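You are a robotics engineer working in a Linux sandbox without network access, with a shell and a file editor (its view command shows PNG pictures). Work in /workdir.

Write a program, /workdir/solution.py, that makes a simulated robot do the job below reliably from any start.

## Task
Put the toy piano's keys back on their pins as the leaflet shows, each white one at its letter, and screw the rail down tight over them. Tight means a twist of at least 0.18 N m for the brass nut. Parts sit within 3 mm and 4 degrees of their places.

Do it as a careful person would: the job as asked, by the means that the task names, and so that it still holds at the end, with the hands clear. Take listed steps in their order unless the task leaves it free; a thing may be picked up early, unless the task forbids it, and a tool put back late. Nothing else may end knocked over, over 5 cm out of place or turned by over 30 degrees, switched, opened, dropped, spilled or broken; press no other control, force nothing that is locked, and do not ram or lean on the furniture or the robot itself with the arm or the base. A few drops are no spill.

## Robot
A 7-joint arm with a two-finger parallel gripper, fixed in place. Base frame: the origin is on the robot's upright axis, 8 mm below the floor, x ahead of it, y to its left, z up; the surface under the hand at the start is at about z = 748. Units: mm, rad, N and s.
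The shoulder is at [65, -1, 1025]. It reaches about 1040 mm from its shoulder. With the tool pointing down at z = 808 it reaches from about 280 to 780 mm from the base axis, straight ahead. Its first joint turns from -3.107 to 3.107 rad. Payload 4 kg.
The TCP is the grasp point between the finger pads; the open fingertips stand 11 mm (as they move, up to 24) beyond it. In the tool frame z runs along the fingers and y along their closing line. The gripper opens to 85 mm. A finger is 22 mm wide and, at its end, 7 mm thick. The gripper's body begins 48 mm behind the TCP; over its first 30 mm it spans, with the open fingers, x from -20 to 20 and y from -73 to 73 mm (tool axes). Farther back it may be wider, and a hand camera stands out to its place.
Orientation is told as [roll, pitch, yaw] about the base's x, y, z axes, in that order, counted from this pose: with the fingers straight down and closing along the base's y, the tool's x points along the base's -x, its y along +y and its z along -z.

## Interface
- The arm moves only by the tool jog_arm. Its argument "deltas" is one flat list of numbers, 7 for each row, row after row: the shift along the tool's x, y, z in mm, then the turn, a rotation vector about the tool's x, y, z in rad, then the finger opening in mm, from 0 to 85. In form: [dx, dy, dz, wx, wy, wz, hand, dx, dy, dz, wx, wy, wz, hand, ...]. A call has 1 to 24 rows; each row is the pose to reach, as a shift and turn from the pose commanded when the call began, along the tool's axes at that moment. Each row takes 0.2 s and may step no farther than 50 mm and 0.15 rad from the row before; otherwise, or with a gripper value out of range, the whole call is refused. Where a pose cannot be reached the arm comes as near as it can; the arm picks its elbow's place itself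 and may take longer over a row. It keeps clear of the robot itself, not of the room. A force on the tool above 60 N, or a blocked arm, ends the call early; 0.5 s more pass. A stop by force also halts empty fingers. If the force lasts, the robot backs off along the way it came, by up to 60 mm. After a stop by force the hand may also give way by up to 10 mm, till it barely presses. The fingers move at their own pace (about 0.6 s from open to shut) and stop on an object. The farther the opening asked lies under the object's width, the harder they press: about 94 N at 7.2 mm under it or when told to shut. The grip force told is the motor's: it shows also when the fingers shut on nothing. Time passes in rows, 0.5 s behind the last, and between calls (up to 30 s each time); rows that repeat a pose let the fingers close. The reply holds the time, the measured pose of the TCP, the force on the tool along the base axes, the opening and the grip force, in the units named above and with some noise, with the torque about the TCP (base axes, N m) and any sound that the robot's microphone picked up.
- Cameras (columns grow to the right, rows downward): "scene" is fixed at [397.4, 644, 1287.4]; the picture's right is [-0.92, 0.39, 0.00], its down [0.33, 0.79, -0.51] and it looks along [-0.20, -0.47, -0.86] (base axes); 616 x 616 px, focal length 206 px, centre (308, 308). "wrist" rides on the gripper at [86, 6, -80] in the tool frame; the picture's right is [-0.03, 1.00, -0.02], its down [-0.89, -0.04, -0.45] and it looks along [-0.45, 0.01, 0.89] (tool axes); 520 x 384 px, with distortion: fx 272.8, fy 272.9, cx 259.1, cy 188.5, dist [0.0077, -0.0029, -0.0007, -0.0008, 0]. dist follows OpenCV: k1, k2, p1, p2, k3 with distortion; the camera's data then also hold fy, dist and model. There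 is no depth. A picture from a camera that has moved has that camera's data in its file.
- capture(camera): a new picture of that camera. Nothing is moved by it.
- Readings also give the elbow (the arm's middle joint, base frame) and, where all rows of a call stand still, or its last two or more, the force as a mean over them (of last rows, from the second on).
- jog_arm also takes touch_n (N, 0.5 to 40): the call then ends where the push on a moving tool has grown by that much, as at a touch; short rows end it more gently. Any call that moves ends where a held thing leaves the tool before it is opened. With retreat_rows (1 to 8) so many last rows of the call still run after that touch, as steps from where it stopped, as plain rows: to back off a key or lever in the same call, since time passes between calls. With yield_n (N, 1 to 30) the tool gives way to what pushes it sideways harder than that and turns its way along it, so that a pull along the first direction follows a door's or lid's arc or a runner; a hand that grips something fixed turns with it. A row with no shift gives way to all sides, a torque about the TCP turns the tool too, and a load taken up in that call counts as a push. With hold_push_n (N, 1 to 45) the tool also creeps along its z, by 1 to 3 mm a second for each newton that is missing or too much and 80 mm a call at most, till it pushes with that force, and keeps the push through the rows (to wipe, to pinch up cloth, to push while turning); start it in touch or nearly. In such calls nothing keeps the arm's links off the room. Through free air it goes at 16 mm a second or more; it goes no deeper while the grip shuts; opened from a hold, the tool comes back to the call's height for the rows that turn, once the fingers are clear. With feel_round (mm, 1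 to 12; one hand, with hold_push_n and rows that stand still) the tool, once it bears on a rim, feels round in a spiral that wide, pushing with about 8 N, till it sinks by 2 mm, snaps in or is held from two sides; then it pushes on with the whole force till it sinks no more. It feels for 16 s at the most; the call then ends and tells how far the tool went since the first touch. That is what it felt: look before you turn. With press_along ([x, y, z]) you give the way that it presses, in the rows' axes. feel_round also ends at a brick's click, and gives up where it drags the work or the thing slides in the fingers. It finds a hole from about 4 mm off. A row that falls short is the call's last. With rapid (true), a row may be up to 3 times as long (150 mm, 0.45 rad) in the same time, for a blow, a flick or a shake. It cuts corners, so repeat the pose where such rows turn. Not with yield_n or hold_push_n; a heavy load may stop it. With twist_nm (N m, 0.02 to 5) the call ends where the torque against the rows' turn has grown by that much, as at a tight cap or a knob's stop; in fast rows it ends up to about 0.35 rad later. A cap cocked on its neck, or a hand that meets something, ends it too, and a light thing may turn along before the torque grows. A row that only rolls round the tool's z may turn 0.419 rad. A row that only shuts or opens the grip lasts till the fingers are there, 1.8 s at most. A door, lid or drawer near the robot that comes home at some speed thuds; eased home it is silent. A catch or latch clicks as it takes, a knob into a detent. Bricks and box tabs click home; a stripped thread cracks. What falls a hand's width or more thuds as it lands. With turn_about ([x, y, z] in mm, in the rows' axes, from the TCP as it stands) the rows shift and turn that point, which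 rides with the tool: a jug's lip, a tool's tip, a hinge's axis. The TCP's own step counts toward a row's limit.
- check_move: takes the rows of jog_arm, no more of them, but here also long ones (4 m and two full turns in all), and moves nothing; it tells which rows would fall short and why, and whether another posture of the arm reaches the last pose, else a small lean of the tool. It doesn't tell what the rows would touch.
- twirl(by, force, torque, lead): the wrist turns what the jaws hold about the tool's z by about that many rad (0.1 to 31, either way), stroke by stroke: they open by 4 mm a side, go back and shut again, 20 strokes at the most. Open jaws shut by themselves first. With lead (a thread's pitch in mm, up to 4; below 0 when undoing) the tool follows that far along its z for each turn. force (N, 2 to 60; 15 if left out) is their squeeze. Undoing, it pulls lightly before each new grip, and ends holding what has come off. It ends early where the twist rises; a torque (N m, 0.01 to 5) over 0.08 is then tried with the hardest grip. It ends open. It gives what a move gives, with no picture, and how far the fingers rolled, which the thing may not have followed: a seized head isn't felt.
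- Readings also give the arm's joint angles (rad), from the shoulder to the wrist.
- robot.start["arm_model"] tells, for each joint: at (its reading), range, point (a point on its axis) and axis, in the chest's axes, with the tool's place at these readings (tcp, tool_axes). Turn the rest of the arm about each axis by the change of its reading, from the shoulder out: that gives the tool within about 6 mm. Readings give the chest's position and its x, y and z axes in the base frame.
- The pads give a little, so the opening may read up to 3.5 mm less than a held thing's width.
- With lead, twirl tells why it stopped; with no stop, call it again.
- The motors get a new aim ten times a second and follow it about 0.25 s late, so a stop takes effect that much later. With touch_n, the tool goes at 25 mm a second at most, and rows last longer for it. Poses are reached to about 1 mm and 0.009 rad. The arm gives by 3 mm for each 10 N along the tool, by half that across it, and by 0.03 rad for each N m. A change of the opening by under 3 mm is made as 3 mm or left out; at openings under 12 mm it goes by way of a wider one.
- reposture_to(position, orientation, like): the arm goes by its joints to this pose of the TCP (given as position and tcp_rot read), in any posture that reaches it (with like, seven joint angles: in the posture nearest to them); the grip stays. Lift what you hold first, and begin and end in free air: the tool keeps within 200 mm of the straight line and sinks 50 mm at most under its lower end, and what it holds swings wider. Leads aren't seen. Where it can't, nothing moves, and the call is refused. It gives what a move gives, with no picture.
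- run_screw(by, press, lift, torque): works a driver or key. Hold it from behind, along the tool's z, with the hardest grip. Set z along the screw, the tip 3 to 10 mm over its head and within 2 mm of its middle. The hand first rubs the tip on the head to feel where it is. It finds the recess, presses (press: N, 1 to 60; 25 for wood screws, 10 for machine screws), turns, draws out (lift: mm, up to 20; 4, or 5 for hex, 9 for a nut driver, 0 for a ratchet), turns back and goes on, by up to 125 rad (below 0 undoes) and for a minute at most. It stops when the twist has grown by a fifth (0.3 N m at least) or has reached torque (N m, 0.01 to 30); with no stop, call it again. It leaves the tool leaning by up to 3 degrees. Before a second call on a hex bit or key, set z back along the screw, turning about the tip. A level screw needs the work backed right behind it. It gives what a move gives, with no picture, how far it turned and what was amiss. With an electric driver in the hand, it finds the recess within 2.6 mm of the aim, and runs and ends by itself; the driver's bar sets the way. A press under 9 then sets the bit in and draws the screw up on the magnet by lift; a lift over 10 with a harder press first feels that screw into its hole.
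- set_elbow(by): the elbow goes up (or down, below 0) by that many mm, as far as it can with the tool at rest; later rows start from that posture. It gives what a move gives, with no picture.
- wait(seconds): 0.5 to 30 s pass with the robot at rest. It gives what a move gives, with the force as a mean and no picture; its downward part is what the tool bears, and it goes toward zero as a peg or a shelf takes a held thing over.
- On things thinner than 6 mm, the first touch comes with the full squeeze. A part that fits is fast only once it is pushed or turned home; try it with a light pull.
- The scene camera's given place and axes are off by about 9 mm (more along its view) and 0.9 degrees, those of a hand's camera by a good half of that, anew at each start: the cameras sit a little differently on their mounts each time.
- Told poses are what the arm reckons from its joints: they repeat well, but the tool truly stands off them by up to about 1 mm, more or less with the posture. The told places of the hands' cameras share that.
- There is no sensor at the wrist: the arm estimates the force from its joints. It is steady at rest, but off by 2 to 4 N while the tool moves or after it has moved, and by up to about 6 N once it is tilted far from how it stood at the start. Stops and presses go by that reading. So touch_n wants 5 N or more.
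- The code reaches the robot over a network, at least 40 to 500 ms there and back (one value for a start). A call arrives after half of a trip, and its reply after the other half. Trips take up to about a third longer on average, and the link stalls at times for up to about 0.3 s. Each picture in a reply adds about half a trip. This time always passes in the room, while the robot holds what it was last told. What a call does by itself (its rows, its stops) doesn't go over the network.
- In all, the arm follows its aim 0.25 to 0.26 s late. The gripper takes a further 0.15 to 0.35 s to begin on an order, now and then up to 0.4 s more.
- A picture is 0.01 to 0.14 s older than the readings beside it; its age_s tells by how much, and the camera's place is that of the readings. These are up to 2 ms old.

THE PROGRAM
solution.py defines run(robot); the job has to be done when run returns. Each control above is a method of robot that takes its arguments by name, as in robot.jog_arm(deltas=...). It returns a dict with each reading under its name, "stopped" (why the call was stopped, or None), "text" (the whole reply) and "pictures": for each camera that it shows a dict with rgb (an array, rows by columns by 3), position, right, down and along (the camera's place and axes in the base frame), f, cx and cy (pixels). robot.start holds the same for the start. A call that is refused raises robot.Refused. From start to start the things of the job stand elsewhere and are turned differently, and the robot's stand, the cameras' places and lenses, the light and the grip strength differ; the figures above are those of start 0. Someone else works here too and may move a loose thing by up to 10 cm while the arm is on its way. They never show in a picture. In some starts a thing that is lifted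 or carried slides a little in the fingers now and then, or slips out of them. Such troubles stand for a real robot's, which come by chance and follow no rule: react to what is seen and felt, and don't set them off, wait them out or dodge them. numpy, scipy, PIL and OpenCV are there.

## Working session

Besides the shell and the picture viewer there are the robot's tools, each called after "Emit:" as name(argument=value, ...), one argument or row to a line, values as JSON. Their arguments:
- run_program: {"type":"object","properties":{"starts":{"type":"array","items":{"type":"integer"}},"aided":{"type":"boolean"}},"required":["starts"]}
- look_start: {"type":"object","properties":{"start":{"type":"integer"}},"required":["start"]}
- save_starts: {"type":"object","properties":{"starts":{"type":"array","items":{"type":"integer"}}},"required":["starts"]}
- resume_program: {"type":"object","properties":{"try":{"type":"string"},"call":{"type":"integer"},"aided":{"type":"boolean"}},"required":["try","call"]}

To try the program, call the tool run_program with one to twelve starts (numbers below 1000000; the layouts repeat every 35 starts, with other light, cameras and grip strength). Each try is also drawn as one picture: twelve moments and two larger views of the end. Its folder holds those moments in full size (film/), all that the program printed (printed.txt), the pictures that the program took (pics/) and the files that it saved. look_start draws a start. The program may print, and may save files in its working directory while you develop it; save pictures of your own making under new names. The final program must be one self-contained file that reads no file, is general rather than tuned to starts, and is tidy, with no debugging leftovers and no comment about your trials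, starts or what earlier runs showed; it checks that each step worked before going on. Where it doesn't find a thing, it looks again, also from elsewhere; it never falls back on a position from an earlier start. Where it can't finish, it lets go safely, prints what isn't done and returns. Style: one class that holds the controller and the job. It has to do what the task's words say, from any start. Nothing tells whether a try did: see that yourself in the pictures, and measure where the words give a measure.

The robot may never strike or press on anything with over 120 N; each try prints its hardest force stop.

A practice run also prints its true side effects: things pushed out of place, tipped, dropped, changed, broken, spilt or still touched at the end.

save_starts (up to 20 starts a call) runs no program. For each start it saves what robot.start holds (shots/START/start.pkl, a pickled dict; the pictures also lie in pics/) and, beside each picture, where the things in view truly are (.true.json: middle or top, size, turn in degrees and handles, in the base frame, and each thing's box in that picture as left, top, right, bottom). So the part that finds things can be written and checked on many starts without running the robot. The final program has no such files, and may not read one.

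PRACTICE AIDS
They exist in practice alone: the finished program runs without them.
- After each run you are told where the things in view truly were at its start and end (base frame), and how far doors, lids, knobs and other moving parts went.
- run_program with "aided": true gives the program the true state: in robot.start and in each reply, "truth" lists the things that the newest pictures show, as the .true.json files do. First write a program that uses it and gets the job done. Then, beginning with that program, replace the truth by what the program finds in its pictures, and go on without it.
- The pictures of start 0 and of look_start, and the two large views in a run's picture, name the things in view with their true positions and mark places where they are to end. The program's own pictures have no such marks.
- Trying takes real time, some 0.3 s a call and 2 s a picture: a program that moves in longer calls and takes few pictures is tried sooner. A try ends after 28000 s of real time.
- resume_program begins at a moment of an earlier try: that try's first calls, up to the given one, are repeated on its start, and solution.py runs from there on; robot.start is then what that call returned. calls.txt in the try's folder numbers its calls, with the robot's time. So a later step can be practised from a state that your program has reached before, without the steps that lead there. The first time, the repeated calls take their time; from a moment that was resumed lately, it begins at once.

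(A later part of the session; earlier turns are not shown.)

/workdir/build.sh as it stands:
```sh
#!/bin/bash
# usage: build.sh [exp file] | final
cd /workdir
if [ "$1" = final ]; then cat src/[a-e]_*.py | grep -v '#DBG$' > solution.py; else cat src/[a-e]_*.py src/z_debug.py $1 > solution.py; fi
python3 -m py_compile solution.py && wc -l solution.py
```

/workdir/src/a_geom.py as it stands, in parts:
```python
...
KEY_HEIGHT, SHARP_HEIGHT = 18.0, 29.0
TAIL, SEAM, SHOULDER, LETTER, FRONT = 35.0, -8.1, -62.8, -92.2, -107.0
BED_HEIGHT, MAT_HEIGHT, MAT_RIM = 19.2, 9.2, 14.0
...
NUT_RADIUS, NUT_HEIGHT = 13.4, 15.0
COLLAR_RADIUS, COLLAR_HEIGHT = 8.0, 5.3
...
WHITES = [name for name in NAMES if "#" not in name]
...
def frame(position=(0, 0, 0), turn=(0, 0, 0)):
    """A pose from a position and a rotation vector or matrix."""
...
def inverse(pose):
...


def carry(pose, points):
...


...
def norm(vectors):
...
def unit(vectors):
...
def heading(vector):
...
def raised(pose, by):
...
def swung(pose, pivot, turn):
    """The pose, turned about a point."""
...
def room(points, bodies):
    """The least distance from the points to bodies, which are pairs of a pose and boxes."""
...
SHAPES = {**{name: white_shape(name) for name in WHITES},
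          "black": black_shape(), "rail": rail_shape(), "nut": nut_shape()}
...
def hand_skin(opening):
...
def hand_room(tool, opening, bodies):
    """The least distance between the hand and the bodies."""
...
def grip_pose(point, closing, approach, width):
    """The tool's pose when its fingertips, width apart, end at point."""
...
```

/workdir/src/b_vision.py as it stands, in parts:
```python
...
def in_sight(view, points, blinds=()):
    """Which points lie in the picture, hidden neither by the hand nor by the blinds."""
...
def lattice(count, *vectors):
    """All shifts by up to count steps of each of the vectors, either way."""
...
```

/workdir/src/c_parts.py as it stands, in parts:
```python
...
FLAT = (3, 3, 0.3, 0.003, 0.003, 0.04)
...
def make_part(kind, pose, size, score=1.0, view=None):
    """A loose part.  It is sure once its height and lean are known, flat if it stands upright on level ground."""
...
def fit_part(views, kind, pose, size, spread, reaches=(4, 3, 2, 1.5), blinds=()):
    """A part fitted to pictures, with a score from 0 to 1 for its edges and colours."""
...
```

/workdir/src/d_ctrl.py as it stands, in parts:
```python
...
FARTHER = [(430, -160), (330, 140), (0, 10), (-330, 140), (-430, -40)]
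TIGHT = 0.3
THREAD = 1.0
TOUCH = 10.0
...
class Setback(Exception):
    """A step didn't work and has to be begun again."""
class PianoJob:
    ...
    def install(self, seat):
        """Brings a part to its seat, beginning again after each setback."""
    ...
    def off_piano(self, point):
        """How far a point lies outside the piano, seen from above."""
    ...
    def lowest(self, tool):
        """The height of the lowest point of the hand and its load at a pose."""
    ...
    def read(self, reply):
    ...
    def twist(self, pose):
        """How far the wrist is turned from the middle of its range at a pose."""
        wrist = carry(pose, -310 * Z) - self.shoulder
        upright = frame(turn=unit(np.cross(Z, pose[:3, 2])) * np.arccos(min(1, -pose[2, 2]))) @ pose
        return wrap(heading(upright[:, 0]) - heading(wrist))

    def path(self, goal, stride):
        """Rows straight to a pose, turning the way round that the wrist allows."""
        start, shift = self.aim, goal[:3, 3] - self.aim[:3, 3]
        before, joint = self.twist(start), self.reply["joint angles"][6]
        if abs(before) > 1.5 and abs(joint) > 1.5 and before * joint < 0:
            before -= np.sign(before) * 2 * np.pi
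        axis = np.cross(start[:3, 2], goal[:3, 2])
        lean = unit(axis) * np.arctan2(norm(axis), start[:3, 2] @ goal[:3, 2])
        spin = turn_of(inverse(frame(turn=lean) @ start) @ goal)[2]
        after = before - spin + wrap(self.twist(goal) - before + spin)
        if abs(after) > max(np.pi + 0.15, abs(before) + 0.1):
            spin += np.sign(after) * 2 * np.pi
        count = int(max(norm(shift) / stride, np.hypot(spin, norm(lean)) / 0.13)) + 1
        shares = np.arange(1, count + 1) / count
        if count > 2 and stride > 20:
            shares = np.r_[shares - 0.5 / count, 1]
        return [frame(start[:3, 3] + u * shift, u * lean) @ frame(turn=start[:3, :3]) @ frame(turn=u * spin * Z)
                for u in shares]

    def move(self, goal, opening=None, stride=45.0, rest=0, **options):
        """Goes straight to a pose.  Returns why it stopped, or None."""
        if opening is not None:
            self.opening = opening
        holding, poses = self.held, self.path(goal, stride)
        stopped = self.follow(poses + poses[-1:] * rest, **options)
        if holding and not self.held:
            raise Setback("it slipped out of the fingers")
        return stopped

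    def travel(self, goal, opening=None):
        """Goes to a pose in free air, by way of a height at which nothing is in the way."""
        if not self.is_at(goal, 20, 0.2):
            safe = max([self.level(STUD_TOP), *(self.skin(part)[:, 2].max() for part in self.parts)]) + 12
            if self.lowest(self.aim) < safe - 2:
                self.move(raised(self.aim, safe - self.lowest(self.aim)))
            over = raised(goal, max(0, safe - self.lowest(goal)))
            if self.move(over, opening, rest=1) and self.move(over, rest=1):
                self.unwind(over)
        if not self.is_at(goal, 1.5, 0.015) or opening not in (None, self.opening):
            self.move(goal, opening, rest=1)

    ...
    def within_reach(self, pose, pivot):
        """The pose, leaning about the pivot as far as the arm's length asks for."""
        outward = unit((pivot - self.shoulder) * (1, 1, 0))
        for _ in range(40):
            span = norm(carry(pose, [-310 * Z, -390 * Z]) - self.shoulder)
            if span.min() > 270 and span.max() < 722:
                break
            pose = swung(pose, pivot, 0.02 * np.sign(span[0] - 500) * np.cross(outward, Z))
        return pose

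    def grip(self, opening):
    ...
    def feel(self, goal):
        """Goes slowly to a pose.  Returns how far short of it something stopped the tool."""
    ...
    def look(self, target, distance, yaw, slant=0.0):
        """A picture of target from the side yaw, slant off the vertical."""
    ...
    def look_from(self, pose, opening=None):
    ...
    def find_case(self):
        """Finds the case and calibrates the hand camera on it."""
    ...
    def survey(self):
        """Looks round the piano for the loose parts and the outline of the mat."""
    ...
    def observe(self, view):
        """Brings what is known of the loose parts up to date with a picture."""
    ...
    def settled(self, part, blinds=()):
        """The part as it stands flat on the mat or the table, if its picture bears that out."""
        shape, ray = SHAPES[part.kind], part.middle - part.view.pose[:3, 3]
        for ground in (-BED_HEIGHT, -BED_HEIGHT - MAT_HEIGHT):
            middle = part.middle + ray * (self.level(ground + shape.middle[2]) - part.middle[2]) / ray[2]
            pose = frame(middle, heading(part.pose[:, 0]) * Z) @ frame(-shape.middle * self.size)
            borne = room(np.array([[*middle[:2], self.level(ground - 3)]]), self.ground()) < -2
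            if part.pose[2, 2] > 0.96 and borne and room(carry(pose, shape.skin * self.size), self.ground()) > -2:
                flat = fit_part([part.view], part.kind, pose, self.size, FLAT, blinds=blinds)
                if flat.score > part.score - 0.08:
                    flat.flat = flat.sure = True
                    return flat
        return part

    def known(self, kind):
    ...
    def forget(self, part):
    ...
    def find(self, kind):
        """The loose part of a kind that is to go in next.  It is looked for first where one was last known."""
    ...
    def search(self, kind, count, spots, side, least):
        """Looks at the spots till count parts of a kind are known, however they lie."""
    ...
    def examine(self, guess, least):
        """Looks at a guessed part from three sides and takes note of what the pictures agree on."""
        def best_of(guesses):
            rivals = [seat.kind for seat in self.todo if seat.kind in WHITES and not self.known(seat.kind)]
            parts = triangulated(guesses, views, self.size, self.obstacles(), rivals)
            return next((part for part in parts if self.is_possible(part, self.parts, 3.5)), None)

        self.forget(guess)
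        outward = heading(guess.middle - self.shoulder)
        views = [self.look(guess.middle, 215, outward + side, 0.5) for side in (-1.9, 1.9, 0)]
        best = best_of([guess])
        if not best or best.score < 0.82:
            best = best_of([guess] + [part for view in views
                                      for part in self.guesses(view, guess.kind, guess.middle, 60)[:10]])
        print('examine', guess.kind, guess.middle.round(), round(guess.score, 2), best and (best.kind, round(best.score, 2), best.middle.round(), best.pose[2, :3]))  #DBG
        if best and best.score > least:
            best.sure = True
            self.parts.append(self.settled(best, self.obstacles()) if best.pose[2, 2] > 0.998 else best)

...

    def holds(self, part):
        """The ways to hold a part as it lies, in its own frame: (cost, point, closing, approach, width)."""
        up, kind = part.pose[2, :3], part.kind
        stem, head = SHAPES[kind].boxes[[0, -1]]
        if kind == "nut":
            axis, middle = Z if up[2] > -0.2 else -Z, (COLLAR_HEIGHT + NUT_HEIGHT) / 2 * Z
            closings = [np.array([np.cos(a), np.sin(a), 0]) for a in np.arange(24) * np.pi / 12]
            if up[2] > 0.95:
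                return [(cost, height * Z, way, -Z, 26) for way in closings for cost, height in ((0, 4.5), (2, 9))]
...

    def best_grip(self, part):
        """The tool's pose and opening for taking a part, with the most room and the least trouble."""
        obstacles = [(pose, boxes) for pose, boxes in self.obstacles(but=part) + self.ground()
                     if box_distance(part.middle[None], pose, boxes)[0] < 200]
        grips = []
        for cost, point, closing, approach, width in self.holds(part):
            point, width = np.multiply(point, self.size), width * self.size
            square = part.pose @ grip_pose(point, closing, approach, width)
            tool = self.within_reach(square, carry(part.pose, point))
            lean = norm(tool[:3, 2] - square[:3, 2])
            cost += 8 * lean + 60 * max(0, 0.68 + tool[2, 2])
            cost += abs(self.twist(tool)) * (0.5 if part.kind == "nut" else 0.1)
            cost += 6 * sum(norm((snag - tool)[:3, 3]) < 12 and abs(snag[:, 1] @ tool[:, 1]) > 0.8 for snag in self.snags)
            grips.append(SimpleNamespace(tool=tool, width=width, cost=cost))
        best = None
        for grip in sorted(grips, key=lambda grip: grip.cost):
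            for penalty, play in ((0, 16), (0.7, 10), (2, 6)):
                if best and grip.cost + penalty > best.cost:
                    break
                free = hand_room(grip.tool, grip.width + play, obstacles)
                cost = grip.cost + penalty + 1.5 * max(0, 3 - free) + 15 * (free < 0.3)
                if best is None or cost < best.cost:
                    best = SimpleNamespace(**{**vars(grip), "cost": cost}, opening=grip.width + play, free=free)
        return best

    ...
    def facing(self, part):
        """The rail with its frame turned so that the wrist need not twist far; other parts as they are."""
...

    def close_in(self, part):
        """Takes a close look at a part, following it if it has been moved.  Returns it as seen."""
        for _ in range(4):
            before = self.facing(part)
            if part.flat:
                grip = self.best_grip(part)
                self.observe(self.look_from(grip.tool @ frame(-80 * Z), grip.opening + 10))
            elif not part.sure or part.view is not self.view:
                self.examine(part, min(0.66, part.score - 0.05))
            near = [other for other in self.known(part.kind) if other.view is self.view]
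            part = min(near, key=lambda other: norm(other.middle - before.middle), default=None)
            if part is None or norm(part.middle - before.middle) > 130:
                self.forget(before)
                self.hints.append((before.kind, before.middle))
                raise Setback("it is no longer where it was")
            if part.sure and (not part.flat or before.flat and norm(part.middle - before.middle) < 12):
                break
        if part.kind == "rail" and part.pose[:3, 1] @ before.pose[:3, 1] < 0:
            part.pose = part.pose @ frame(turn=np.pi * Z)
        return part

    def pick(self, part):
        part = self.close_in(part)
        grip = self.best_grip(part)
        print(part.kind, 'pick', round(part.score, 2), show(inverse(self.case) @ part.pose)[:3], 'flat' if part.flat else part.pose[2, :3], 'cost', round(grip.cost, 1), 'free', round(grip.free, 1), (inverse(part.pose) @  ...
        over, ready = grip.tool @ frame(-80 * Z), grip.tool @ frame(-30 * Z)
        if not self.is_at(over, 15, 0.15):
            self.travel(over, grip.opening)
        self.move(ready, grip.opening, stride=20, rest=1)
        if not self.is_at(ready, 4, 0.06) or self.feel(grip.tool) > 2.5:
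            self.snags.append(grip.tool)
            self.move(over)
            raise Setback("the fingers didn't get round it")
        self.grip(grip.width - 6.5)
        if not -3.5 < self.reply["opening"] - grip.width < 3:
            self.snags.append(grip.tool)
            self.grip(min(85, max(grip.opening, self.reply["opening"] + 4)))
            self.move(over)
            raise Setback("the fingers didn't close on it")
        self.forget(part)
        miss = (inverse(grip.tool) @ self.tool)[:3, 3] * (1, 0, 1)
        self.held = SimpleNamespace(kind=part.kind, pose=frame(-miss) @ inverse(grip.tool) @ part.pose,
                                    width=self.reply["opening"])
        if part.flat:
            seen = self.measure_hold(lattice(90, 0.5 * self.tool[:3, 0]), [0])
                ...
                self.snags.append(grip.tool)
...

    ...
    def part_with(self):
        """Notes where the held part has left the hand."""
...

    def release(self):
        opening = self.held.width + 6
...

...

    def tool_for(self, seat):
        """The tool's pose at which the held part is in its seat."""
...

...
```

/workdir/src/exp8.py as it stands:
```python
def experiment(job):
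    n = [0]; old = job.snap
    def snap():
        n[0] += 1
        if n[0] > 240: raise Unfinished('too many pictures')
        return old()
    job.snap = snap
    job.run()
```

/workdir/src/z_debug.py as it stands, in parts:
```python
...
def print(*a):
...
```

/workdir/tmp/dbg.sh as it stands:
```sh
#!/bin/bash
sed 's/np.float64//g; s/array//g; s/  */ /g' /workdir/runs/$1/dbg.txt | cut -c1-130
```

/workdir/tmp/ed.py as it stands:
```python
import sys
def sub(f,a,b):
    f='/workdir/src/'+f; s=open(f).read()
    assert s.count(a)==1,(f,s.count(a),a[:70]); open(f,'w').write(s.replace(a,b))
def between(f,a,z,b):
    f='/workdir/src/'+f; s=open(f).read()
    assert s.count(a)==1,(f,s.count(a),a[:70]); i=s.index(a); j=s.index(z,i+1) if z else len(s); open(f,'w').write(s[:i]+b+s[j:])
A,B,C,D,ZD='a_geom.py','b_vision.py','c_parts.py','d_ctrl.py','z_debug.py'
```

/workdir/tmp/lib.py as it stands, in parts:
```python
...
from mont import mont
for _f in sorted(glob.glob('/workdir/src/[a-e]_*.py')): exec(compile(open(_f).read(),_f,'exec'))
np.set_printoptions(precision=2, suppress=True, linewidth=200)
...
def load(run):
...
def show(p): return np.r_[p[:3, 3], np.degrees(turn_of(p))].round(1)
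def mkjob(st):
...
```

```bash
cd /workdir && cat > tmp/elb.py <<'E'
import re,sys,numpy as np
for run in sys.argv[1:]:
    out=[]
    for l in open(f'/workdir/runs/{run}/replies.txt'):
        m=re.search(r'elbow=(\[[^]]*\])',l); j=re.search(r'joint angles=(\[[^]]*\])',l)
        if m:
            e=eval(m[1]); q=eval(j[1]); out.append((int(l.split()[0]),e[2],q,l.split()[2].replace('/move/follow','')[-30:],eval(re.search(r'tcp_rot=(\[[^]]*\])',l)[1])))
    z=np.array([o[1] for o in out]); print(run,'min elbow z',z.min(),'max|q3|',max(abs(o[2][2]) for o in out))
    bad=[o for o in out if o[1]<1130 or abs(o[2][2])>1.0]
    for o in bad[::max(1,len(bad)//10)]: print('  ',o[0],o[1],np.round(o[2],1),o[3],np.round(o[4],1))
E
python3 tmp/elb.py 016_start16 016_start9 016_start32 015_start1 015_start3; python3 -c "
import pickle
s=pickle.load(open('/workdir/shots/0/start.pkl','rb'))
m=s['arm_model']
print(m if not isinstance(m,dict) else '\n'.join(f'{k}: {v}' for k,v in m.items()))
"
```

```text
016_start16 min elbow z 904.8 max|q3| 2.306
   9 1331.0 [ 1.7  0.7  1.   1.7 -0.4  0.8 -1. ] look/look_from/travel [-0.   0.4  2.8]
   30 1156.9 [ 0.6  1.2  1.1  0.9 -1.   1.5 -2.3] run/install/pick [-0.   0.   0.7]
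   34 1158.8 [ 0.6  1.2  1.1  0.9 -1.   1.5 -2.3] run/install/pick [0.  0.  0.7]
   65 1193.2 [ 0.8  1.1  1.2  1.  -1.   1.5 -2.3] close_in/look_from/travel [-0.   0.   0.7]
   69 1155.0 [ 0.8  1.2  1.1  1.1 -1.1  1.4 -2.2] install/pick/grip [0.  0.  0.7]
   145 1124.1 [ 0.3  1.3  0.9  0.6 -1.   1.5 -1.1] install/pick/feel [-0.1 -0.1  1.9]
   186 1200.9 [ 0.9  1.1  1.3  1.2 -1.1  1.5 -2.2] close_in/look_from/travel [0.  0.  0.7]
   190 1162.0 [ 1.   1.2  1.2  1.3 -1.2  1.4 -2.1] install/pick/grip [ 0.  -0.   0.7]
   274 1248.9 [ 0.9  1.   1.4  1.7 -1.   1.3 -1.6] close_in/look_from/travel [-0.   0.   0.9]
   278 1207.0 [ 0.9  1.1  1.2  1.7 -1.1  1.2 -1.5] install/pick/feel [-0.   0.   0.9]
   282 1251.9 [ 0.9  1.   1.3  1.7 -1.   1.3 -1.6] lower/line_up/travel [-0.   0.   0.9]
   468 904.8 [ 1.1  1.8  2.3  2.4 -1.9  2.   3.1] install/pick/travel [ 0.6 -0.3 -1.1]
016_start9 min elbow z 1124.1 max|q3| 1.012
   9 1283.8 [ 1.8  0.9  1.   1.5 -0.3  1.  -1.2] look/look_from/travel [-0.   0.5  2.8]
   395 1125.0 [ 1.8  1.3  0.4  0.5  0.2  1.9 -2.4] install/pick/travel [-0.1  0.7  2.3]
   400 1124.2 [ 1.8  1.3  0.4  0.5  0.2  1.9 -2.4] run/install/pick [-0.1  0.7  2.3]
   410 1125.2 [ 1.8  1.3  0.4  0.5  0.1  1.9 -2.4] install/pick/travel [-0.1  0.7  2.3]
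   415 1124.1 [ 1.8  1.3  0.4  0.5  0.1  1.9 -2.4] run/install/pick [-0.1  0.7  2.3]
   430 1125.2 [ 1.8  1.3  0.4  0.5  0.1  1.9 -2.4] install/pick/travel [-0.1  0.7  2.3]
   435 1124.9 [ 1.8  1.3  0.4  0.5  0.1  1.9 -2.4] run/install/pick [-0.1  0.7  2.3]
016_start32 min elbow z 1150.0 max|q3| 1.234
   308 1244.0 [ 1.   1.  -1.   1.2  0.9  1.4  1.8] close_in/look_from/travel [-0.   0.   0.7]
   309 1214.2 [ 1.2  1.1 -1.1  1.1  1.   1.4  2.5] close_in/look_from/travel [0.  0.  1.4]
   311 1188.9 [ 1.2  1.2 -1.1  1.1  1.   1.4  2.4] run/install/pick [0.  0.  1.4]
   312 1175.1 [ 1.2  1.2 -1.1  1.1  1.   1.3  2.4] install/pick/feel [0.  0.  1.4]
   313 1175.1 [ 1.2  1.2 -1.1  1.1  1.   1.3  2.4] install/pick/grip [0.  0.  1.4]
   315 1192.8 [ 1.2  1.2 -1.1  1.1  1.   1.4  2.4] run/install/pick [0.  0.  1.4]
   316 1209.9 [ 1.2  1.1 -1.1  1.1  1.   1.4  2.5] lower/line_up/travel [0.  0.  1.4]
   354 1297.0 [ 0.1  0.9 -1.2  1.8  0.9  1.2  2.2] close_in/look_from/travel [0.  0.  0.7]
   355 1296.9 [ 0.1  0.9 -1.2  1.8  0.9  1.2  2.2] close_in/look_from/travel [0.  0.  0.7]
   357 1275.0 [ 0.1  0.9 -1.1  1.8  1.   1.1  2.2] run/install/pick [-0.   0.   0.7]
   358 1259.1 [ 0.1  1.  -1.1  1.8  1.1  1.   2.2] install/pick/feel [0.  0.  0.7]
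   359 1259.1 [ 0.1  1.  -1.1  1.8  1.1  1.   2.2] install/pick/grip [0.  0.  0.7]
   361 1275.8 [ 0.1  0.9 -1.2  1.8  1.   1.1  2.2] run/install/pick [0.  0.  0.7]
   362 1295.1 [ 0.1  0.9 -1.2  1.8  0.9  1.2  2.2] lower/line_up/travel [0.  0.  0.7]
   409 1253.0 [ 1.   1.  -1.   1.3  0.9  1.3  1.9] close_in/look_from/travel [0.  0.  0.8]
   410 1251.1 [ 1.   1.  -1.1  1.3  0.9  1.3  1.9] close_in/look_from/travel [0.  0.  0.8]
   412 1226.1 [ 1.   1.1 -1.   1.3  0.9  1.3  1.9] run/install/pick [-0.   0.   0.8]
   416 1230.1 [ 1.   1.1 -1.   1.3  0.9  1.3  1.9] run/install/pick [-0.   0.   0.8]
   417 1249.0 [ 1.   1.  -1.1  1.3  0.9  1.3  1.9] lower/line_up/travel [-0.   0.   0.8]
015_start1 min elbow z 1125.9 max|q3| 1.384
   27 1192.1 [ 0.7  1.1  1.3  0.9 -1.1  1.6 -2. ] close_in/look_from/travel [-0. -0.  1.]
   30 1145.0 [ 0.8  1.3  1.3  0.9 -1.2  1.5 -2.5] run/install/pick [0.  0.  0.6]
   32 1126.0 [ 0.8  1.3  1.3  0.9 -1.2  1.5 -2.5] install/pick/grip [0.  0.  0.6]
   35 1168.9 [ 0.7  1.2  1.3  0.9 -1.1  1.6 -2.5] lower/line_up/travel [0.  0.  0.6]
   79 1197.0 [ 1.   1.1  1.4  1.3 -1.1  1.5 -2.2] close_in/look_from/travel [-0.  -0.   0.7]
   82 1156.0 [ 1.   1.2  1.3  1.3 -1.2  1.4 -2.2] install/pick/feel [ 0.  -0.   0.7]
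   84 1157.0 [ 1.   1.2  1.3  1.3 -1.2  1.4 -2.2] install/pick/grip [ 0.  -0.   0.7]
   86 1201.0 [ 1.   1.1  1.4  1.3 -1.1  1.5 -2.2] close_in/look_from/travel [-0.   0.   0.7]
   90 1184.0 [ 0.9  1.2  1.3  1.4 -1.1  1.4 -2. ] run/install/pick [0.  0.  0.7]
   92 1166.1 [ 0.9  1.2  1.3  1.4 -1.2  1.4 -2. ] install/pick/grip [0.  0.  0.7]
   95 1207.0 [ 0.9  1.1  1.4  1.4 -1.1  1.5 -2. ] lower/line_up/travel [0.  0.  0.7]
   127 1188.9 [ 1.8  1.2  1.2  1.3 -1.1  1.4 -2.5] run/install/pick [ 0.  -0.   1.2]
   129 1170.9 [ 1.8  1.2  1.2  1.3 -1.1  1.3 -2.5] install/pick/grip [ 0.  -0.   1.2]
   132 1209.1 [ 1.8  1.1  1.3  1.2 -1.   1.5 -2.6] lower/line_up/travel [-0.  -0.   1.2]
015_start3 min elbow z 1150.9 max|q3| 0.97
at: [1.30341, 0.31067, 0.00698, 1.39783, -0.00279, 1.43274, 1.84481]
range: [[-3.05433, 3.05433], [-2.19911, 2.19911], [-3.05433, 3.05433], [0.03491, 2.53073], [-3.05433, 3.05433], [-2.04204, 2.04204], [-3.05433, 3.05433]]
point: [[60.0, 0.0, -128.4], [65.2, -1.4, 0.0], [88.3, 58.9, 200.3], [99.2, 122.6, 400.6], [149.0, 323.1, 372.0], [177.2, 424.2, 357.5], [177.0, 424.3, 190.0]]
axis: [[0.0, 0.0, 1.0], [-0.9645, 0.2642, 0.0], [-0.0807, -0.2948, -0.9522], [-0.9627, 0.2706, -0.0021], [-0.2683, -0.9535, 0.1373], [-0.9626, 0.271, 0.0007], [0.0005, -0.0005, 1.0]]
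slides: [False, False, False, False, False, False, False]
tcp: [176.9, 424.4, 48.0]
tool_axes: [[-1.0, 0.0005, 0.0005], [0.0005, 1.0, 0.0005], [-0.0005, 0.0005, -1.0]]
```

```bash
cd /workdir && tmp/dbg.sh 016_start32 | grep -v -e '^ case' -e '^ down' -e '^ seated' | awk '/^G pick/{f=1} /^B pick/{f=0} /rail pick/{f=1} f'; tmp/dbg.sh 016_start32 | grep -e 'black pick'
```

```text
G pick 0.98 [-152.7 2. -18. ] flat cost 1.8 free 2.6 [ 0. -27. 35.] t 154.5
key G: the fingers didn't close on it
key G: it is no longer where it was
G pick 0.97 [-209.6 20.8 -18. ] flat cost 0.4 free 11.2 [ -0. -35. 35.] t 178.2
 held [-0.3 -0.3 0.5 -0.3 -0. 0. ] 0.98
 held [-0. -0. 0. -0. -0. 0.] 0.96
 held [-0. 0. 0. -0. -0. -0.] 0.97
examine A [272. 445. 795.] 0.88 ('A', (0.5), ([267., 445., 787.]), ([-0.26, 0.03, -0.97]))
examine A [ -7. 519. 759.] 0.84 ('A', (0.34), ([-10., 518., 763.]), ([ 0.42, -0. , -0.91]))
examine A [259. 541. 795.] 0.83 ('A', (0.52), ([253., 539., 803.]), ([-0.82, -0.18, -0.54]))
examine A [ 49. 728. 766.] 0.82 None
examine A [288. 429. 813.] 0.81 ('A', (0.5), ([271., 447., 792.]), ([ 0.62, 0.02, -0.79]))
examine A [296. 507. 800.] 0.81 ('A', (0.52), ([298., 507., 797.]), ([-0.11, -0.24, -0.96]))
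examine A [314. 500. 801.] 0.81 ('A', (0.49), ([280., 516., 804.]), ([-0.07, -0.2 , -0.98]))
examine A [690. 365. 759.] 0.98 ('A', (0.83), ([689., 366., 757.]), ([ 1. , -0.07, 0. ]))
A pick 0.83 [380.9 71.6 -18.6] [ 1. -0.07 0. ] cost 0.7 free 6.0 [ 27. -70. 7.] t 567.7
key A: it has to be taken another way
lay aside 6.6 [-198. 17.5 -7.2] lean [37. 56.]
A pick 0.99 [-196.6 18.6 -18. ] flat cost 0.3 free 11.7 [ 0. -35. 35.] t 612.0
 held [-0.3 -0.3 0.6 -0.5 0. 0.1] 0.99
 held [ 0. 0. 0. -0.1 -0. -0.1] 0.96
 held [-0. 0. 0. -0. -0. -0.] 0.95
rail pick 0.96 [ 8.3 -191.6 -18. ] flat cost 0.1 free 9.4 [ 0. 19. 33.] t 869.7
 held [-0.1 0.3 0.6 0.4 0. 0.2] 0.96
 held [-0.1 0.5 -1.2 1.3 -0. -0. ] 0.86
 held [ 0. -0.1 0.4 -0.2 0. -0. ] 0.92
nut pick 0.89 [ 292.7 -217.3 -18.2] flat cost 0.1 free 5.8 [ 0. 0. 28.] t 892.6
 held [-0.6 0.1 -0.2 0. -0.2 0. ] 0.96
 held [-0.1 0. -0. 0. -0.1 -0. ] 0.96
 held [ 0. -0. -0.1 0. -0. -0. ] 0.97
 twirl None 15.184 [ 0.7 0.6 31.5]
 twirl None 15.708 [ 0.6 0.1 30.2]
 twirl the twist at the wrist rose to the torque asked for 3.805 [ 1.1 0.3 29. ]
 felt [1.1]
nut pick 0.9 [324.9 -90.2 -18.2] flat cost 0.0 free 5.8 [ 0. 0. 28.] t 1101.1
 held [-0.6 -0.1 0.2 0. -0.1 0. ] 0.91
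 held [-1.4 -0.7 -1.6 -0. -0.1 0. ] 0.98
treble nut: it has slid in the fingers
lay aside 1.1 [150.9 -20.6 -18.2] lean [0. 0.]
nut pick 0.91 [154.2 -18.7 -18.1] flat cost 0.0 free 5.3 [ 0. 0. 28.] t 1123.1
 held [-0.8 -0.6 -0.2 0.1 -0.1 0. ] 0.99
 held [-0.1 -0. -0.1 0.1 -0.1 0. ] 0.99
 held [ 0. 0. -0. 0. -0. 0.] 0.94
 twirl None 15.708 [-0.5 0.4 31.3]
 twirl None 15.708 [-1.8 0. 29.2]
 twirl the twist at the wrist rose to the torque asked for 3.473 [-1.5 0.2 29. ]
 felt [1.1]
black pick 0.92 [-259.1 -131.2 -18.2] flat cost 0.3 free 11.4 [ 0. -27. 35.] t 691.5
black pick 0.88 [ 208.7 -117.9 -18.2] flat cost 1.1 free 2.9 [ -0. -22. 35.] t 718.1
black pick 0.92 [ 164.7 -168.6 -18.1] flat cost 0.3 free 11.4 [ -0. -27. 35.] t 755.9
black pick 0.88 [-183.6 -126.3 -18.1] flat cost 2.1 free 4.0 [ 0. -27. 35.] t 792.6
black pick 0.89 [-210.8 -138.7 -18.2] flat cost 0.2 free 11.4 [ -0. -27. 35.] t 830.5
```

```bash
cd /workdir && cat tmp/mont.py | head -20; python3 - <<'E'
import cv2,numpy as np
ims=[cv2.imread(f'/workdir/runs/{r}/film/{f}') for r,f in (('016_start9','09_680s.png'),('016_start9','00_0s.png'))]
print([i.shape for i in ims])
import glob
ims+= [cv2.imread(sorted(glob.glob(f'/workdir/runs/{r}/film/*'))[0]) for r in ('016_start16','016_start32')]
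ims=[cv2.resize(i,(640,int(640*i.shape[0]/i.shape[1]))) for i in ims]
cv2.imwrite('/workdir/tmp/v.png',np.vstack([np.hstack(ims[:2]),np.hstack(ims[2:])]))
E
```

```text
import pickle, sys, numpy as np, cv2
def mont(ims, cols, scale=1, out='tmp/a.png', interp=cv2.INTER_CUBIC):
    ims=[cv2.resize(np.ascontiguousarray(m),None,fx=scale,fy=scale,interpolation=interp if scale>=1 else cv2.INTER_AREA) for m in ims]
    h=max(m.shape[0] for m in ims); w=max(m.shape[1] for m in ims)
    rows=-(-len(ims)//cols)
    W=np.zeros((rows*h,cols*w,3),np.uint8)
    for i,m in enumerate(ims):
        if m.ndim==2: m=np.dstack([m]*3)
        W[h*(i//cols):h*(i//cols)+m.shape[0],w*(i%cols):w*(i%cols)+m.shape[1]]=m
    cv2.imwrite(out,W[...,::-1])
if __name__=='__main__':
    L=pickle.load(open(sys.argv[1]+'/log.pkl','rb'))
    idx=[int(x) for x in sys.argv[2].split(',')]
    mont([L[i]['pic']['rgb'] for i in idx],int(sys.argv[3]),float(sys.argv[4]),sys.argv[5] if len(sys.argv)>5 else 'tmp/a.png')
[(400, 640, 3), (400, 640, 3)]
```

View /workdir/tmp/v.png

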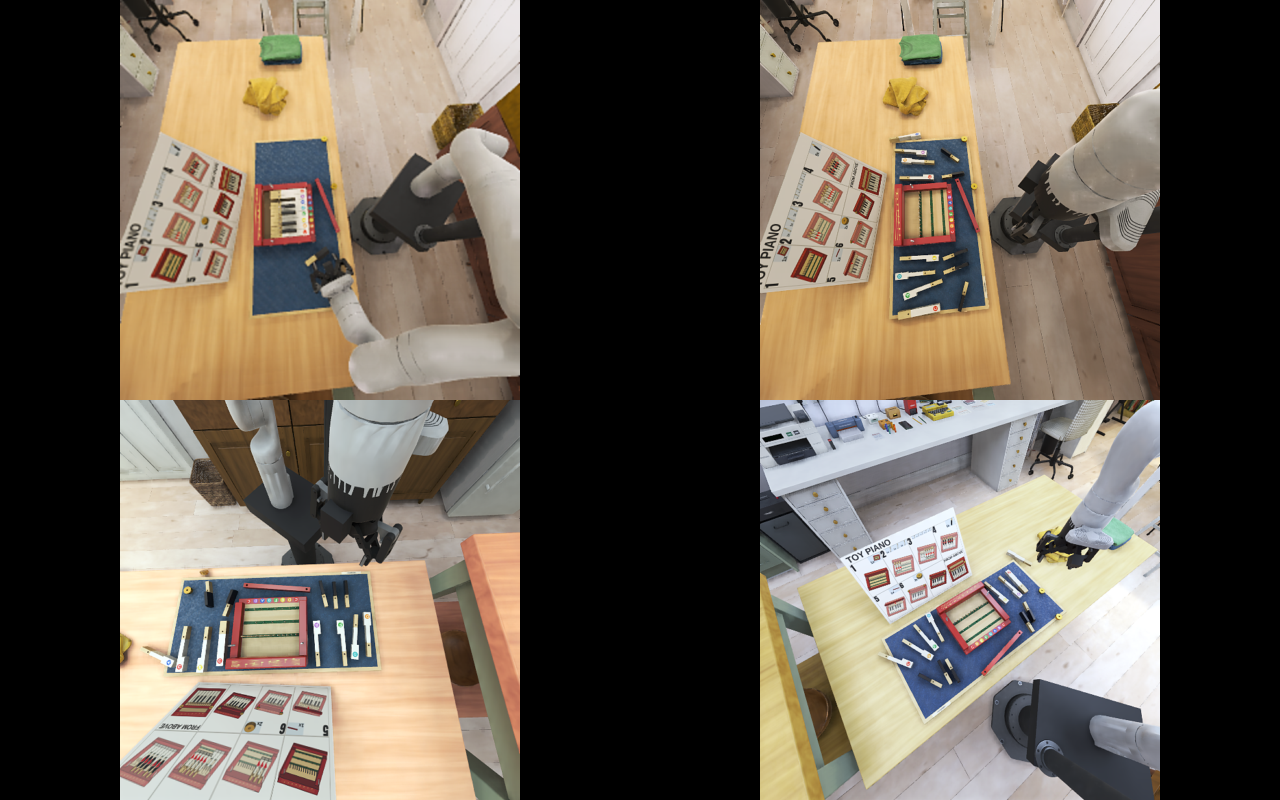

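```bash
cd /workdir && cp -r src tmp/src_bak2 && cat > tmp/e1.py <<'E'
exec(open('/workdir/tmp/ed.py').read())
# holds become plain geometry
between(D,'    def holds(self, part):','    def best_grip(','')
open('/workdir/src/'+A,'a').write('''

# A hold is a way to grip a part, in its own frame: (cost, point, closing, approach, width).

def tipping_holds(cost, corner, top, next_top, width):
    """Holds from which the hand can tip a part a quarter turn, given where the pads' lower corners go.

    The hand leans less while its camera is on its lower side.
    """
    return [(cost, corner + 11.5 * unit(slope * top - next_top), side * np.cross(top, next_top),
             -top - slope * next_top, width) for side, slope in ((1, 1.4), (-1, 0.7))]


def nut_holds(up):
    """The holds on a nut, given the way up in its frame."""
    ways = [np.array([np.cos(a), np.sin(a), 0]) for a in np.arange(24) * np.pi / 12]
    if up[2] > 0.95:
        return [(cost, height * Z, way, -Z, 26) for way in ways for cost, height in ((0, 4.5), (2, 9))]
    if up[2] < -0.95:
        return [hold for way in ways for hold in [*tipping_holds(0, 12.5 * Z, -Z, way, 26), (8, 10 * Z, way, Z, 26)]]
    axis, middle = Z if up[2] > -0.2 else -Z, (COLLAR_HEIGHT + NUT_HEIGHT) / 2 * Z
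    return [(share + 1 + height / 3, middle + height * unit(axis + share * up), side * unit(np.cross(up, Z)),
             -axis - share * up, 26) for side in (1, -1) for share in (0, 0.4, 0.7, 1.4, 6) for height in (-4.5, -1.5)]


def bar_holds(kind, up):
    """The holds on a key or the rail, given the way up in its frame."""
    if kind == "rail":
        stations = [(0.03 * abs(y - 20), y) for y in (20, 5, 35, -15, 55, -35)]
    elif kind == "black":
        stations = [(0, -29), (0.2, -23), (0.2, -36), (0.5, -44), (1, -52), (3, -62), (3, 24), (5, 36), (8, 8)]
    else:
        stations = [(0, -37), (0.2, -29), (0.3, -47), (0.6, -20), (1.5, -76), (3, 20), (4, 32), (4.5, -92),
                    (8, -8), (8, 6), (9, -106)]
    axis = np.abs(up * (0.9, 0.9, 1)).argmax()
    top, holds = np.eye(3)[axis] * np.sign(up[axis]), []
    for cost, y in stations:
        left, right = SHAPES[kind].boxes[int(kind in WHITES and y < SHOULDER), :, 0]
        middle, width = np.array([(left + right) / 2, y, KEY_HEIGHT / 2]), right - left
        ridge = kind == "black" and y < -20
        if axis == 2:
            holds += [(cost + 2 * share + (7 if min(side, top[2]) < 0 else 0), middle + 2.5 * top * (kind != "rail"),
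                       side * X, -top - share * up, width)
                      for side in (1, -1) for share in ((0,) if abs(up[1]) < 0.2 else (0, 1))]
            if top[2] < 0 and kind != "rail":
                holds += tipping_holds(cost, middle - 6 * top, top, Y, width)
            elif ridge:
                holds.append((cost + 6, middle + 11.5 * Z, X, -Z, 11.4))
        elif axis == 1:
            holds += [(cost, middle + 2.5 * Z, *hold[2:]) for hold in tipping_holds(cost, middle, top, Z, width)]
        else:
            height = SHARP_HEIGHT if ridge else KEY_HEIGHT
            middle[2] = height / 2
            roll = 0.03 * abs(y + 76) + 3 * (y > SHOULDER) if kind in WHITES else cost + 7 * (kind == "black")
            holds += [(roll, middle + (width / 2 - 6) * top, side * Z, -top, height) for side in (1, -1)]
            if kind == "black":
                holds += [hold for end in (Y, -Y) for hold in tipping_holds(cost, middle - 3.2 * top, top, end, height)]
    return holds
''')
sub(D,'''        grips = []
        for cost, point, closing, approach, width in self.holds(part):
            point, width = np.multiply(point, self.size), width * self.size
''','''        grips, up = [], part.pose[2, :3]
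        for cost, point, closing, approach, width in nut_holds(up) if part.kind == "nut" else bar_holds(part.kind, up):
            point, width = point * self.size, width * self.size
''')
sub(D,'''            cost += 8 * lean + 60 * max(0, 0.68 + tool[2, 2])
''','''            cost += 8 * lean + 60 * max(0, 0.55 + tool[2, 2]) + self.strain(tool)
''')
sub(D,'''    def path(self, goal, stride):''','''    def strain(self, pose):
        """A cost for how near its stops the wrist comes when the tool leans."""
        wrist = carry(pose, -310 * Z) - self.shoulder
        dip = np.arccos(np.clip((FOREARM ** 2 + wrist @ wrist - UPPER_ARM ** 2) / (2 * FOREARM * norm(wrist)), -1, 1))
        forearm = carry(frame(turn=dip * unit(np.cross(Z, wrist))), unit(wrist))
        return 25 * max(0, -0.05 - forearm @ pose[:3, 2]) + 8 * norm(pose[:2, 2]) * max(0, abs(self.twist(pose)) - 1.7)

    def path(self, goal, stride):''')
s=open('/workdir/src/'+D).read().replace('-310 * Z, -390 * Z','-HAND * Z, -(HAND + 80) * Z').replace('-310 * Z','-HAND * Z'); open('/workdir/src/'+D,'w').write(s)
sub(D,'TIGHT = 0.3\n','UPPER_ARM, FOREARM, HAND = 421.0, 314.0, 310.0\nTIGHT = 0.3\n')
# travel keeps the load clear all along the way
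between(D,'''            if self.lowest(self.aim) < safe - 2:''','''            if self.move(over, opening, rest=1)''','''            start, over = (raised(pose, max(0, safe - self.lowest(pose))) for pose in (self.aim, goal))
            sag = max(0, *(safe - self.lowest(pose) for pose in self.path(start, over, 45)))
            start, over = raised(start, sag), raised(over, sag)
            if start[2, 3] > self.aim[2, 3] + 2:
                self.move(start)
''')
sub(D,'''    def path(self, goal, stride):
        """Rows straight to a pose, turning the way round that the wrist allows."""
        start, shift = self.aim, goal[:3, 3] - self.aim[:3, 3]
''','''    def path(self, start, goal, stride):
        """Rows straight from pose to pose, turning the way round that the wrist allows."""
        shift = goal[:3, 3] - start[:3, 3]
''')
sub(D,'self.held, self.path(goal, stride)','self.held, self.path(self.aim, goal, stride)')
sub(D,'''        self.forget(guess)
        outward = heading(guess.middle - self.shoulder)
        views = [self.look(guess.middle, 215, outward + side, 0.5) for side in (-1.9, 1.9, 0)]
''','''        outward = heading(guess.middle - self.shoulder)
        views = [self.look(guess.middle, 215, outward + side, 0.5) for side in (-1.9, 1.9, 0)]
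        self.forget(guess)
''')
sub(D,'''        over, ready = grip.tool @ frame(-80 * Z), grip.tool @ frame(-30 * Z)
''','''        over, ready, self.view = grip.tool @ frame(-80 * Z), grip.tool @ frame(-30 * Z), None
''')
between(D,'    def release(self):','    def tool_for(','''    def release(self, play=6):
        opening = self.held.width + play
        self.part_with()
        self.grip(opening)
        self.move(self.aim @ frame(-55 * Z), stride=20, rest=1)

    def best_lean(self):
        """How to set the held part down: upright, else on its end, else rolled as far as the hand can."""
        shape, tool = SHAPES[self.held.kind], inverse(self.held.pose)
        skin, hand = shape.skin * self.size, carry(tool, hand_skin(round(self.held.width + 6)))
        axis = unit(np.cross(Z, tool[:3, 2]))
        if tool[2, 2] > 0.95:
            axis = tool[:3, 1] if self.held.kind == "nut" else Y
        turns = [angle * axis for angle in sorted(np.arange(-157, 158) / 50, key=abs)]
        if self.held.kind != "nut" and abs(tool[1, 2]) > 0.4:
            turns[30:30] = np.pi / 2 * X, -np.pi / 2 * X
        for lean in (frame(turn=turn) for turn in turns):
            foot, knuckle = (carry(lean, points)[:, 2].min() for points in (skin, hand))
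            if (lean @ tool)[2, 2] < -0.5 and knuckle > foot - 5 * abs((lean @ tool)[2, 1]):
                break
        return frame(-carry(lean, shape.middle * self.size) * (1, 1, 0) - min(foot, knuckle + 1) * Z) @ lean

    def free_spot(self, lean):
        """The place on the mat at which the held part and the hand have the most room."""
        held, shape = self.held, SHAPES[self.held.kind]
        margin = 14 if lean[2, 2] > 0.98 else 50
        regrip = frame(-shape.middle * (1, 1, 0)) @ grip_pose(np.array([0, -33 * (held.kind != "nut"), 11]), X, -Z, 13)
        mat, ((_, corner),) = self.board
        obstacles, best = self.obstacles(), []
        spots = [point for point in lattice(25, 15 * X, 15 * Y)
                 if min((corner - np.abs(point))[:2]) > 35 and self.off_piano(carry(mat, point)) > 30]
        for yaw in np.arange(12) * np.pi / 6:
            best.append((np.inf, None))
            for spot in (mat @ frame(point, yaw * Z) for point in spots):
                goal, points = spot @ lean @ inverse(held.pose), carry(spot @ lean, shape.skin[::7] * self.size)
                cost = norm((goal - self.tool)[:3, 3]) / 100
                for penalty in (lambda: max(0, margin + (np.abs(carry(inverse(mat), points)) - corner)[:, :2].max()),
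                                lambda: 30 * max(0, 1 - room(points, obstacles) / margin) ** 2,
                                lambda: abs(self.twist(goal)) + self.strain(goal),
                                lambda: 50 * (self.within_reach(goal, goal[:3, 3]) is not goal),
                                lambda: 4 * max(0, 8 - hand_room(goal, held.width + 14, obstacles)),
                                lambda: 2 * max(0, 5 - hand_room(spot @ regrip, 26, obstacles))):
                    cost += penalty() if cost < best[-1][0] else 0
                best[-1] = min(best[-1], (cost, spot), key=lambda option: option[0])
        if np.abs(lean[2, 1:3]).max() > 0.98:
            best = [(cost + self.best_grip(make_part(held.kind, spot @ lean, self.size)).cost, spot) for cost, spot in best]
        print('spots', np.round([b[0] for b in best], 1))  #DBG
        return min(best, key=lambda option: option[0])[1]

    def lay_aside(self):
        """Sets the held part down on the mat, a step nearer to upright."""
        lean = self.best_lean()
        part = make_part(self.held.kind, self.free_spot(lean) @ lean, self.size, view=self.snap())
        goal = part.pose @ inverse(self.held.pose)
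        print('lay aside', show(inverse(self.case) @ part.pose)[:3], 'lean', np.degrees(np.arccos([lean[2, 2], -goal[2, 2]])).round(), lean[2, :3])  #DBG
        self.travel(raised(goal, 30))
        self.feel(goal)
        self.release(14 if abs(goal[2, 1]) < 0.15 else 6)
        if abs(lean[2, 1]) > 0.98 and part.kind != "nut":
            self.parts.append(part)
            self.examine(part, 0.6)

''')
# a nut is only taken as upright where it fits better than upside down
sub(D,'''                if flat.score > part.score - 0.08:
''','''                least = part.score - 0.08
                if part.kind == "nut":
                    capsized = fit_part([part.view], "nut", swung(pose, middle, np.pi * X), self.size, FLAT, blinds=blinds)
                    least = max(least, capsized.score)
                if flat.score > least:
''')
E
python3 tmp/e1.py && ./build.sh src/exp8.py && cat > tmp/t12.py <<'E'
exec(open('/workdir/tmp/lib.py').read())
for run in sys.argv[1:]:
    V,st=load(run); j=mkjob(st); out=[]
    for i,v in enumerate(V):
        if i<8 or not ('survey' in v.l['tag'] or 'close_in' in v.l['tag'] or 'search' in v.l['tag']) or 'examine' in v.l['tag']: continue
        for t in v.l['truth'] or []:
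            if t['name']!='brass nut': continue
            c=np.array(t['centre'])
            if not in_sight(v,c[None])[0] or j.off_piano(c)<0 or norm(c-v.pose[:3,3])>420: continue
            pose=frame(c-7.5*st.size*Z)
            a=fit_part([v],'nut',pose,st.size,FLAT); b=fit_part([v],'nut',swung(pose,c,np.pi*X),st.size,FLAT)
            out.append(f"{i}:{norm(c-v.pose[:3,3]):.0f} {a.score:.2f}/{b.score:.2f}"+('*' if b.score>=a.score else ''))
    print(run,' | '.join(out))
E
python3 tmp/t12.py 016_start16 016_start32 015_start1 015_start12
```

```text
1623 solution.py
016_start16 11:344 0.95/0.77 | 11:360 0.75/0.61 | 12:387 0.90/0.55 | 77:215 0.87/0.52 | 77:210 0.24/0.20 | 82:281 0.88/0.26 | 82:305 0.32/0.26 | 92:213 0.88/0.37 | 92:263 0.35/0.34 | 101:331 0.71/0.67 | 104:366 0.62/0.51 | 112:313 0.94/0.94* | 113:213 0.64/0.83* | 115:311 0.94/0.92 | 116:213 0.59/0.84* | 117:311 0.96/0.90 | 118:213 0.60/0.84* | 122:311 0.95/0.94 | 123:212 0.63/0.85* | 125:311 0.95/0.92 | 126:213 0.60/0.83* | 130:306 0.36/0.32 | 131:309 0.33/0.32 | 138:311 0.96/0.73 | 139:213 0.91/0.56
016_start32 11:345 0.48/0.35 | 11:348 0.91/0.79 | 12:359 0.42/0.30 | 12:409 0.94/0.28 | 13:366 0.87/0.59 | 27:314 0.95/0.19 | 48:316 0.46/0.35 | 48:319 0.86/0.64 | 49:332 0.46/0.39 | 50:338 0.94/0.59 | 51:339 0.88/0.59 | 51:349 0.96/0.63 | 52:387 0.74/0.31 | 80:316 0.47/0.39 | 80:323 0.87/0.66 | 81:338 0.55/0.37 | 81:394 0.96/0.35 | 82:327 0.89/0.59 | 82:380 0.92/0.50 | 83:333 0.87/0.53 | 83:347 0.96/0.60 | 84:351 0.90/0.60 | 97:376 0.89/0.68 | 102:204 0.43/0.23 | 112:219 0.62/0.24 | 112:261 0.93/0.36 | 117:295 0.97/0.24 | 117:241 0.94/0.38 | 137:208 0.91/0.46 | 143:208 0.89/0.55 | 146:310 0.98/0.76 | 147:207 0.91/0.54
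015_start1 11:381 0.91/0.57 | 12:379 0.77/0.48 | 12:387 0.88/0.56 | 13:365 0.94/0.63 | 13:353 0.67/0.49 | 14:247 0.87/0.44 | 14:233 0.90/0.37 | 19:296 0.90/0.49 | 24:259 0.91/0.44 | 25:265 0.88/0.47 | 26:320 0.93/0.52 | 26:247 0.84/0.40 | 68:341 0.82/0.45 | 88:203 0.89/0.42 | 88:248 0.87/0.44 | 93:204 0.84/0.38 | 95:319 0.97/0.76 | 96:203 0.90/0.41
015_start12 11:377 0.96/0.60 | 11:341 0.95/0.71 | 12:373 0.90/0.53 | 13:372 0.95/0.61 | 13:381 0.88/0.53 | 14:375 0.98/0.28 | 41:269 0.88/0.52 | 41:277 0.95/0.25 | 56:280 0.91/0.46 | 56:215 0.91/0.33 | 61:234 0.66/0.20 | 88:345 0.93/0.61 | 88:311 0.97/0.71 | 89:212 0.90/0.40 | 89:194 0.91/0.29 | 94:196 0.93/0.38
```

```bash
cd /workdir && cat > tmp/e2.py <<'E'
exec(open('/workdir/tmp/ed.py').read())
sub(D,'least = max(least, capsized.score)','least = max(least, capsized.score + 0.1)')
between(D,'    def close_in(self, part):','            if part.sure and (not part.flat or','''    def close_in(self, part):
        """Takes a close look at a part, following it if it has been moved.  Returns it as seen."""
        def just_seen():
            return [other for other in self.known(before.kind)
                    if other.view is self.view and norm(other.middle - before.middle) < 130]

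        for _ in range(4):
            before = self.facing(part)
            if part.flat:
                grip = self.best_grip(part)
                self.observe(self.look_from(grip.tool @ frame(-80 * Z), grip.opening + 10))
            if not (just_seen() if part.flat else part.sure and part.view is self.view):
                self.examine(part, min(0.66, part.score - 0.05))
            part = min(just_seen(), key=lambda other: norm(other.middle - before.middle), default=None)
            if part is None:
                self.hints.append((before.kind, before.middle))
                raise Setback("it is no longer where it was")
''')
E
python3 tmp/e2.py; cat > src/exp9.py <<'E'
def set_as(job, turn):
    def best_lean():
        shape, tool = SHAPES[job.held.kind], inverse(job.held.pose)
        skin, hand = shape.skin * job.size, carry(tool, hand_skin(round(job.held.width + 6)))
        lean = frame(turn=turn)
        foot, knuckle = (carry(lean, points)[:, 2].min() for points in (skin, hand))
        return frame(-carry(lean, shape.middle * job.size) * (1, 1, 0) - min(foot, knuckle + 1) * Z) @ lean
    job.best_lean = best_lean
    try: job.lay_aside()
    finally: del job.best_lean
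def with_holds(job, kind, holds):
    g = globals(); old = g['bar_holds'], g['nut_holds']
    part = job.find(kind)
    g['bar_holds'] = g['nut_holds'] = lambda *a: holds
    try: job.pick(part)
    finally: g['bar_holds'], g['nut_holds'] = old
def experiment(job):
    job.find_case(); job.survey()
    for _ in range(6):
        job.install(job.todo[0]); job.todo.pop(0)
    def a():
        with_holds(job, 'B', tipping_holds(0, np.array([0, -37, 3.]), Z, Y, 12.2)[:1])
        set_as(job, np.pi / 2 * X)
        with_holds(job, 'B', [(0, np.array([0, -37, 6.5]), *h[2:]) for h in tipping_holds(0, 0 * Z, Y, -Z, 12.2)])
        set_as(job, np.pi * Y)
    def side(kind, s):
        job.pick(min((p for p in job.known(kind) if p.flat), key=lambda p: job.best_grip(p).cost)); set_as(job, s * 1.04 * Y)
    for step in (lambda: side('black', 1), lambda: side('black', -1), a, lambda: side('rail', 1)):
        try: step()
        except Setback as e: print('setup: %s' % e)
    job.look(job.case[:3, 3], 380, heading(job.case[:, 1]))
    print('SETUP DONE %d' % job.robot.n)
    job.tighten = lambda seat: None
    while len(job.todo) > 2 and len(job.robot.log) < 230:
        job.install(job.todo[0]); job.todo.pop(0)
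E
./build.sh src/exp9.py; python3 - <<'E'
exec(open('/workdir/tmp/lib.py').read())
V,st=load('016_start9'); j=mkjob(st); j.reply={'joint angles':[0]*7}
for yaw in range(0,360,45):
  out=[]
  for kind,turn in (('black',np.pi/2*Y),('D',np.pi*Y),('nut',np.pi*X),('rail',np.pi/2*Y)):
    lean=frame(turn=turn); sh=SHAPES[kind]
    lean=frame(-carry(lean,sh.middle*st.size)*(1,1,0)-carry(lean,sh.skin*st.size)[:,2].min()*Z)@lean
    p=make_part(kind,st.case@frame((-250,-50,-BED_HEIGHT*st.size),np.radians(yaw)*Z)@lean,st.size)
    g=j.best_grip(p); j.held=SimpleNamespace(kind=kind,pose=inverse(g.tool)@p.pose,width=g.width); j.tool=g.tool
    l=j.best_lean()
    out.append(f"{kind} c{g.cost:.1f} f{g.free:.1f} up{l[2,:3].round(1)}")
    if yaw==0:
        t=time.time(); s=j.free_spot(l); print(kind,round(time.time()-t,1),show(inverse(st.case)@s))
  print(yaw,' | '.join(out))
E
```

```text
1652 solution.py
spots [3.  4.9 5.1 6.4 7.5 6.1 2.7 2.  1.5 5.9 4.8 7.6]
black 1.9 [-254.5 -127.5  -18.6   -0.    -0.  -119.9]
spots [71.   7.2  5.6  2.   1.4  0.8  0.8  1.7  3.9  7.8 56.4 80.6]
D 3.8 [-254.6  -37.5  -18.6   -0.    -0.  -179.9]
spots [1.4 4.7 5.6 9.8 1.3 1.3 2.1 5.5 7.3 5.9 5.4 5. ]
nut 2.6 [-194.5  -97.5  -18.6    0.     0.   120.1]
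spots [  5.9   0.8  23.3  13.6  37.9  15.6  12.9  67.5 118.9  83.3  99.9  42. ]
rail 3.7 [-224.6  -52.5  -18.6    0.     0.    30.1]
0 black c0.1 f4.0 up[ 0. -1.  0.] | D c3.0 f2.7 up[-0.4  0.9 -0.2] | nut c0.0 f3.4 up[0.5 0.9 0. ] | rail c0.1 f10.6 up[-0.5  0.   0.8]
45 black c0.0 f4.0 up[ 0. -1.  0.] | D c3.0 f5.3 up[ 0.9  0.  -0.5] | nut c0.0 f3.4 up[-0.3  1.   0. ] | rail c0.0 f10.6 up[-0.5  0.   0.8]
90 black c0.1 f4.0 up[ 0. -1.  0.] | D c2.8 f2.6 up[0. 1. 0.] | nut c0.0 f3.4 up[-0.9  0.5  0. ] | rail c0.1 f10.6 up[-0.5 -0.   0.8]
135 black c0.2 f4.3 up[0. 1. 0.] | D c0.2 f3.5 up[0. 1. 0.] | nut c0.0 f3.4 up[-1.  -0.3  0. ] | rail c0.1 f10.6 up[-0.5 -0.   0.8]
180 black c0.1 f4.0 up[0. 1. 0.] | D c0.1 f3.4 up[0. 1. 0.] | nut c0.0 f3.4 up[-0.5 -0.9  0. ] | rail c0.1 f10.6 up[-0.5 -0.   0.8]
225 black c0.0 f4.0 up[0. 1. 0.] | D c0.0 f3.4 up[0. 1. 0.] | nut c0.0 f3.4 up[ 0.3 -1.   0. ] | rail c0.0 f10.6 up[-0.5  0.   0.8]
270 black c0.1 f4.0 up[0. 1. 0.] | D c0.1 f3.4 up[0. 1. 0.] | nut c0.0 f3.4 up[ 0.9 -0.5  0. ] | rail c0.1 f10.6 up[-0.5 -0.   0.8]
315 black c0.1 f4.3 up[ 0. -1.  0.] | D c1.6 f4.1 up[0. 1. 0.] | nut c0.0 f3.4 up[1.  0.3 0. ] | rail c0.1 f10.6 up[-0.5 -0.   0.8]
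```

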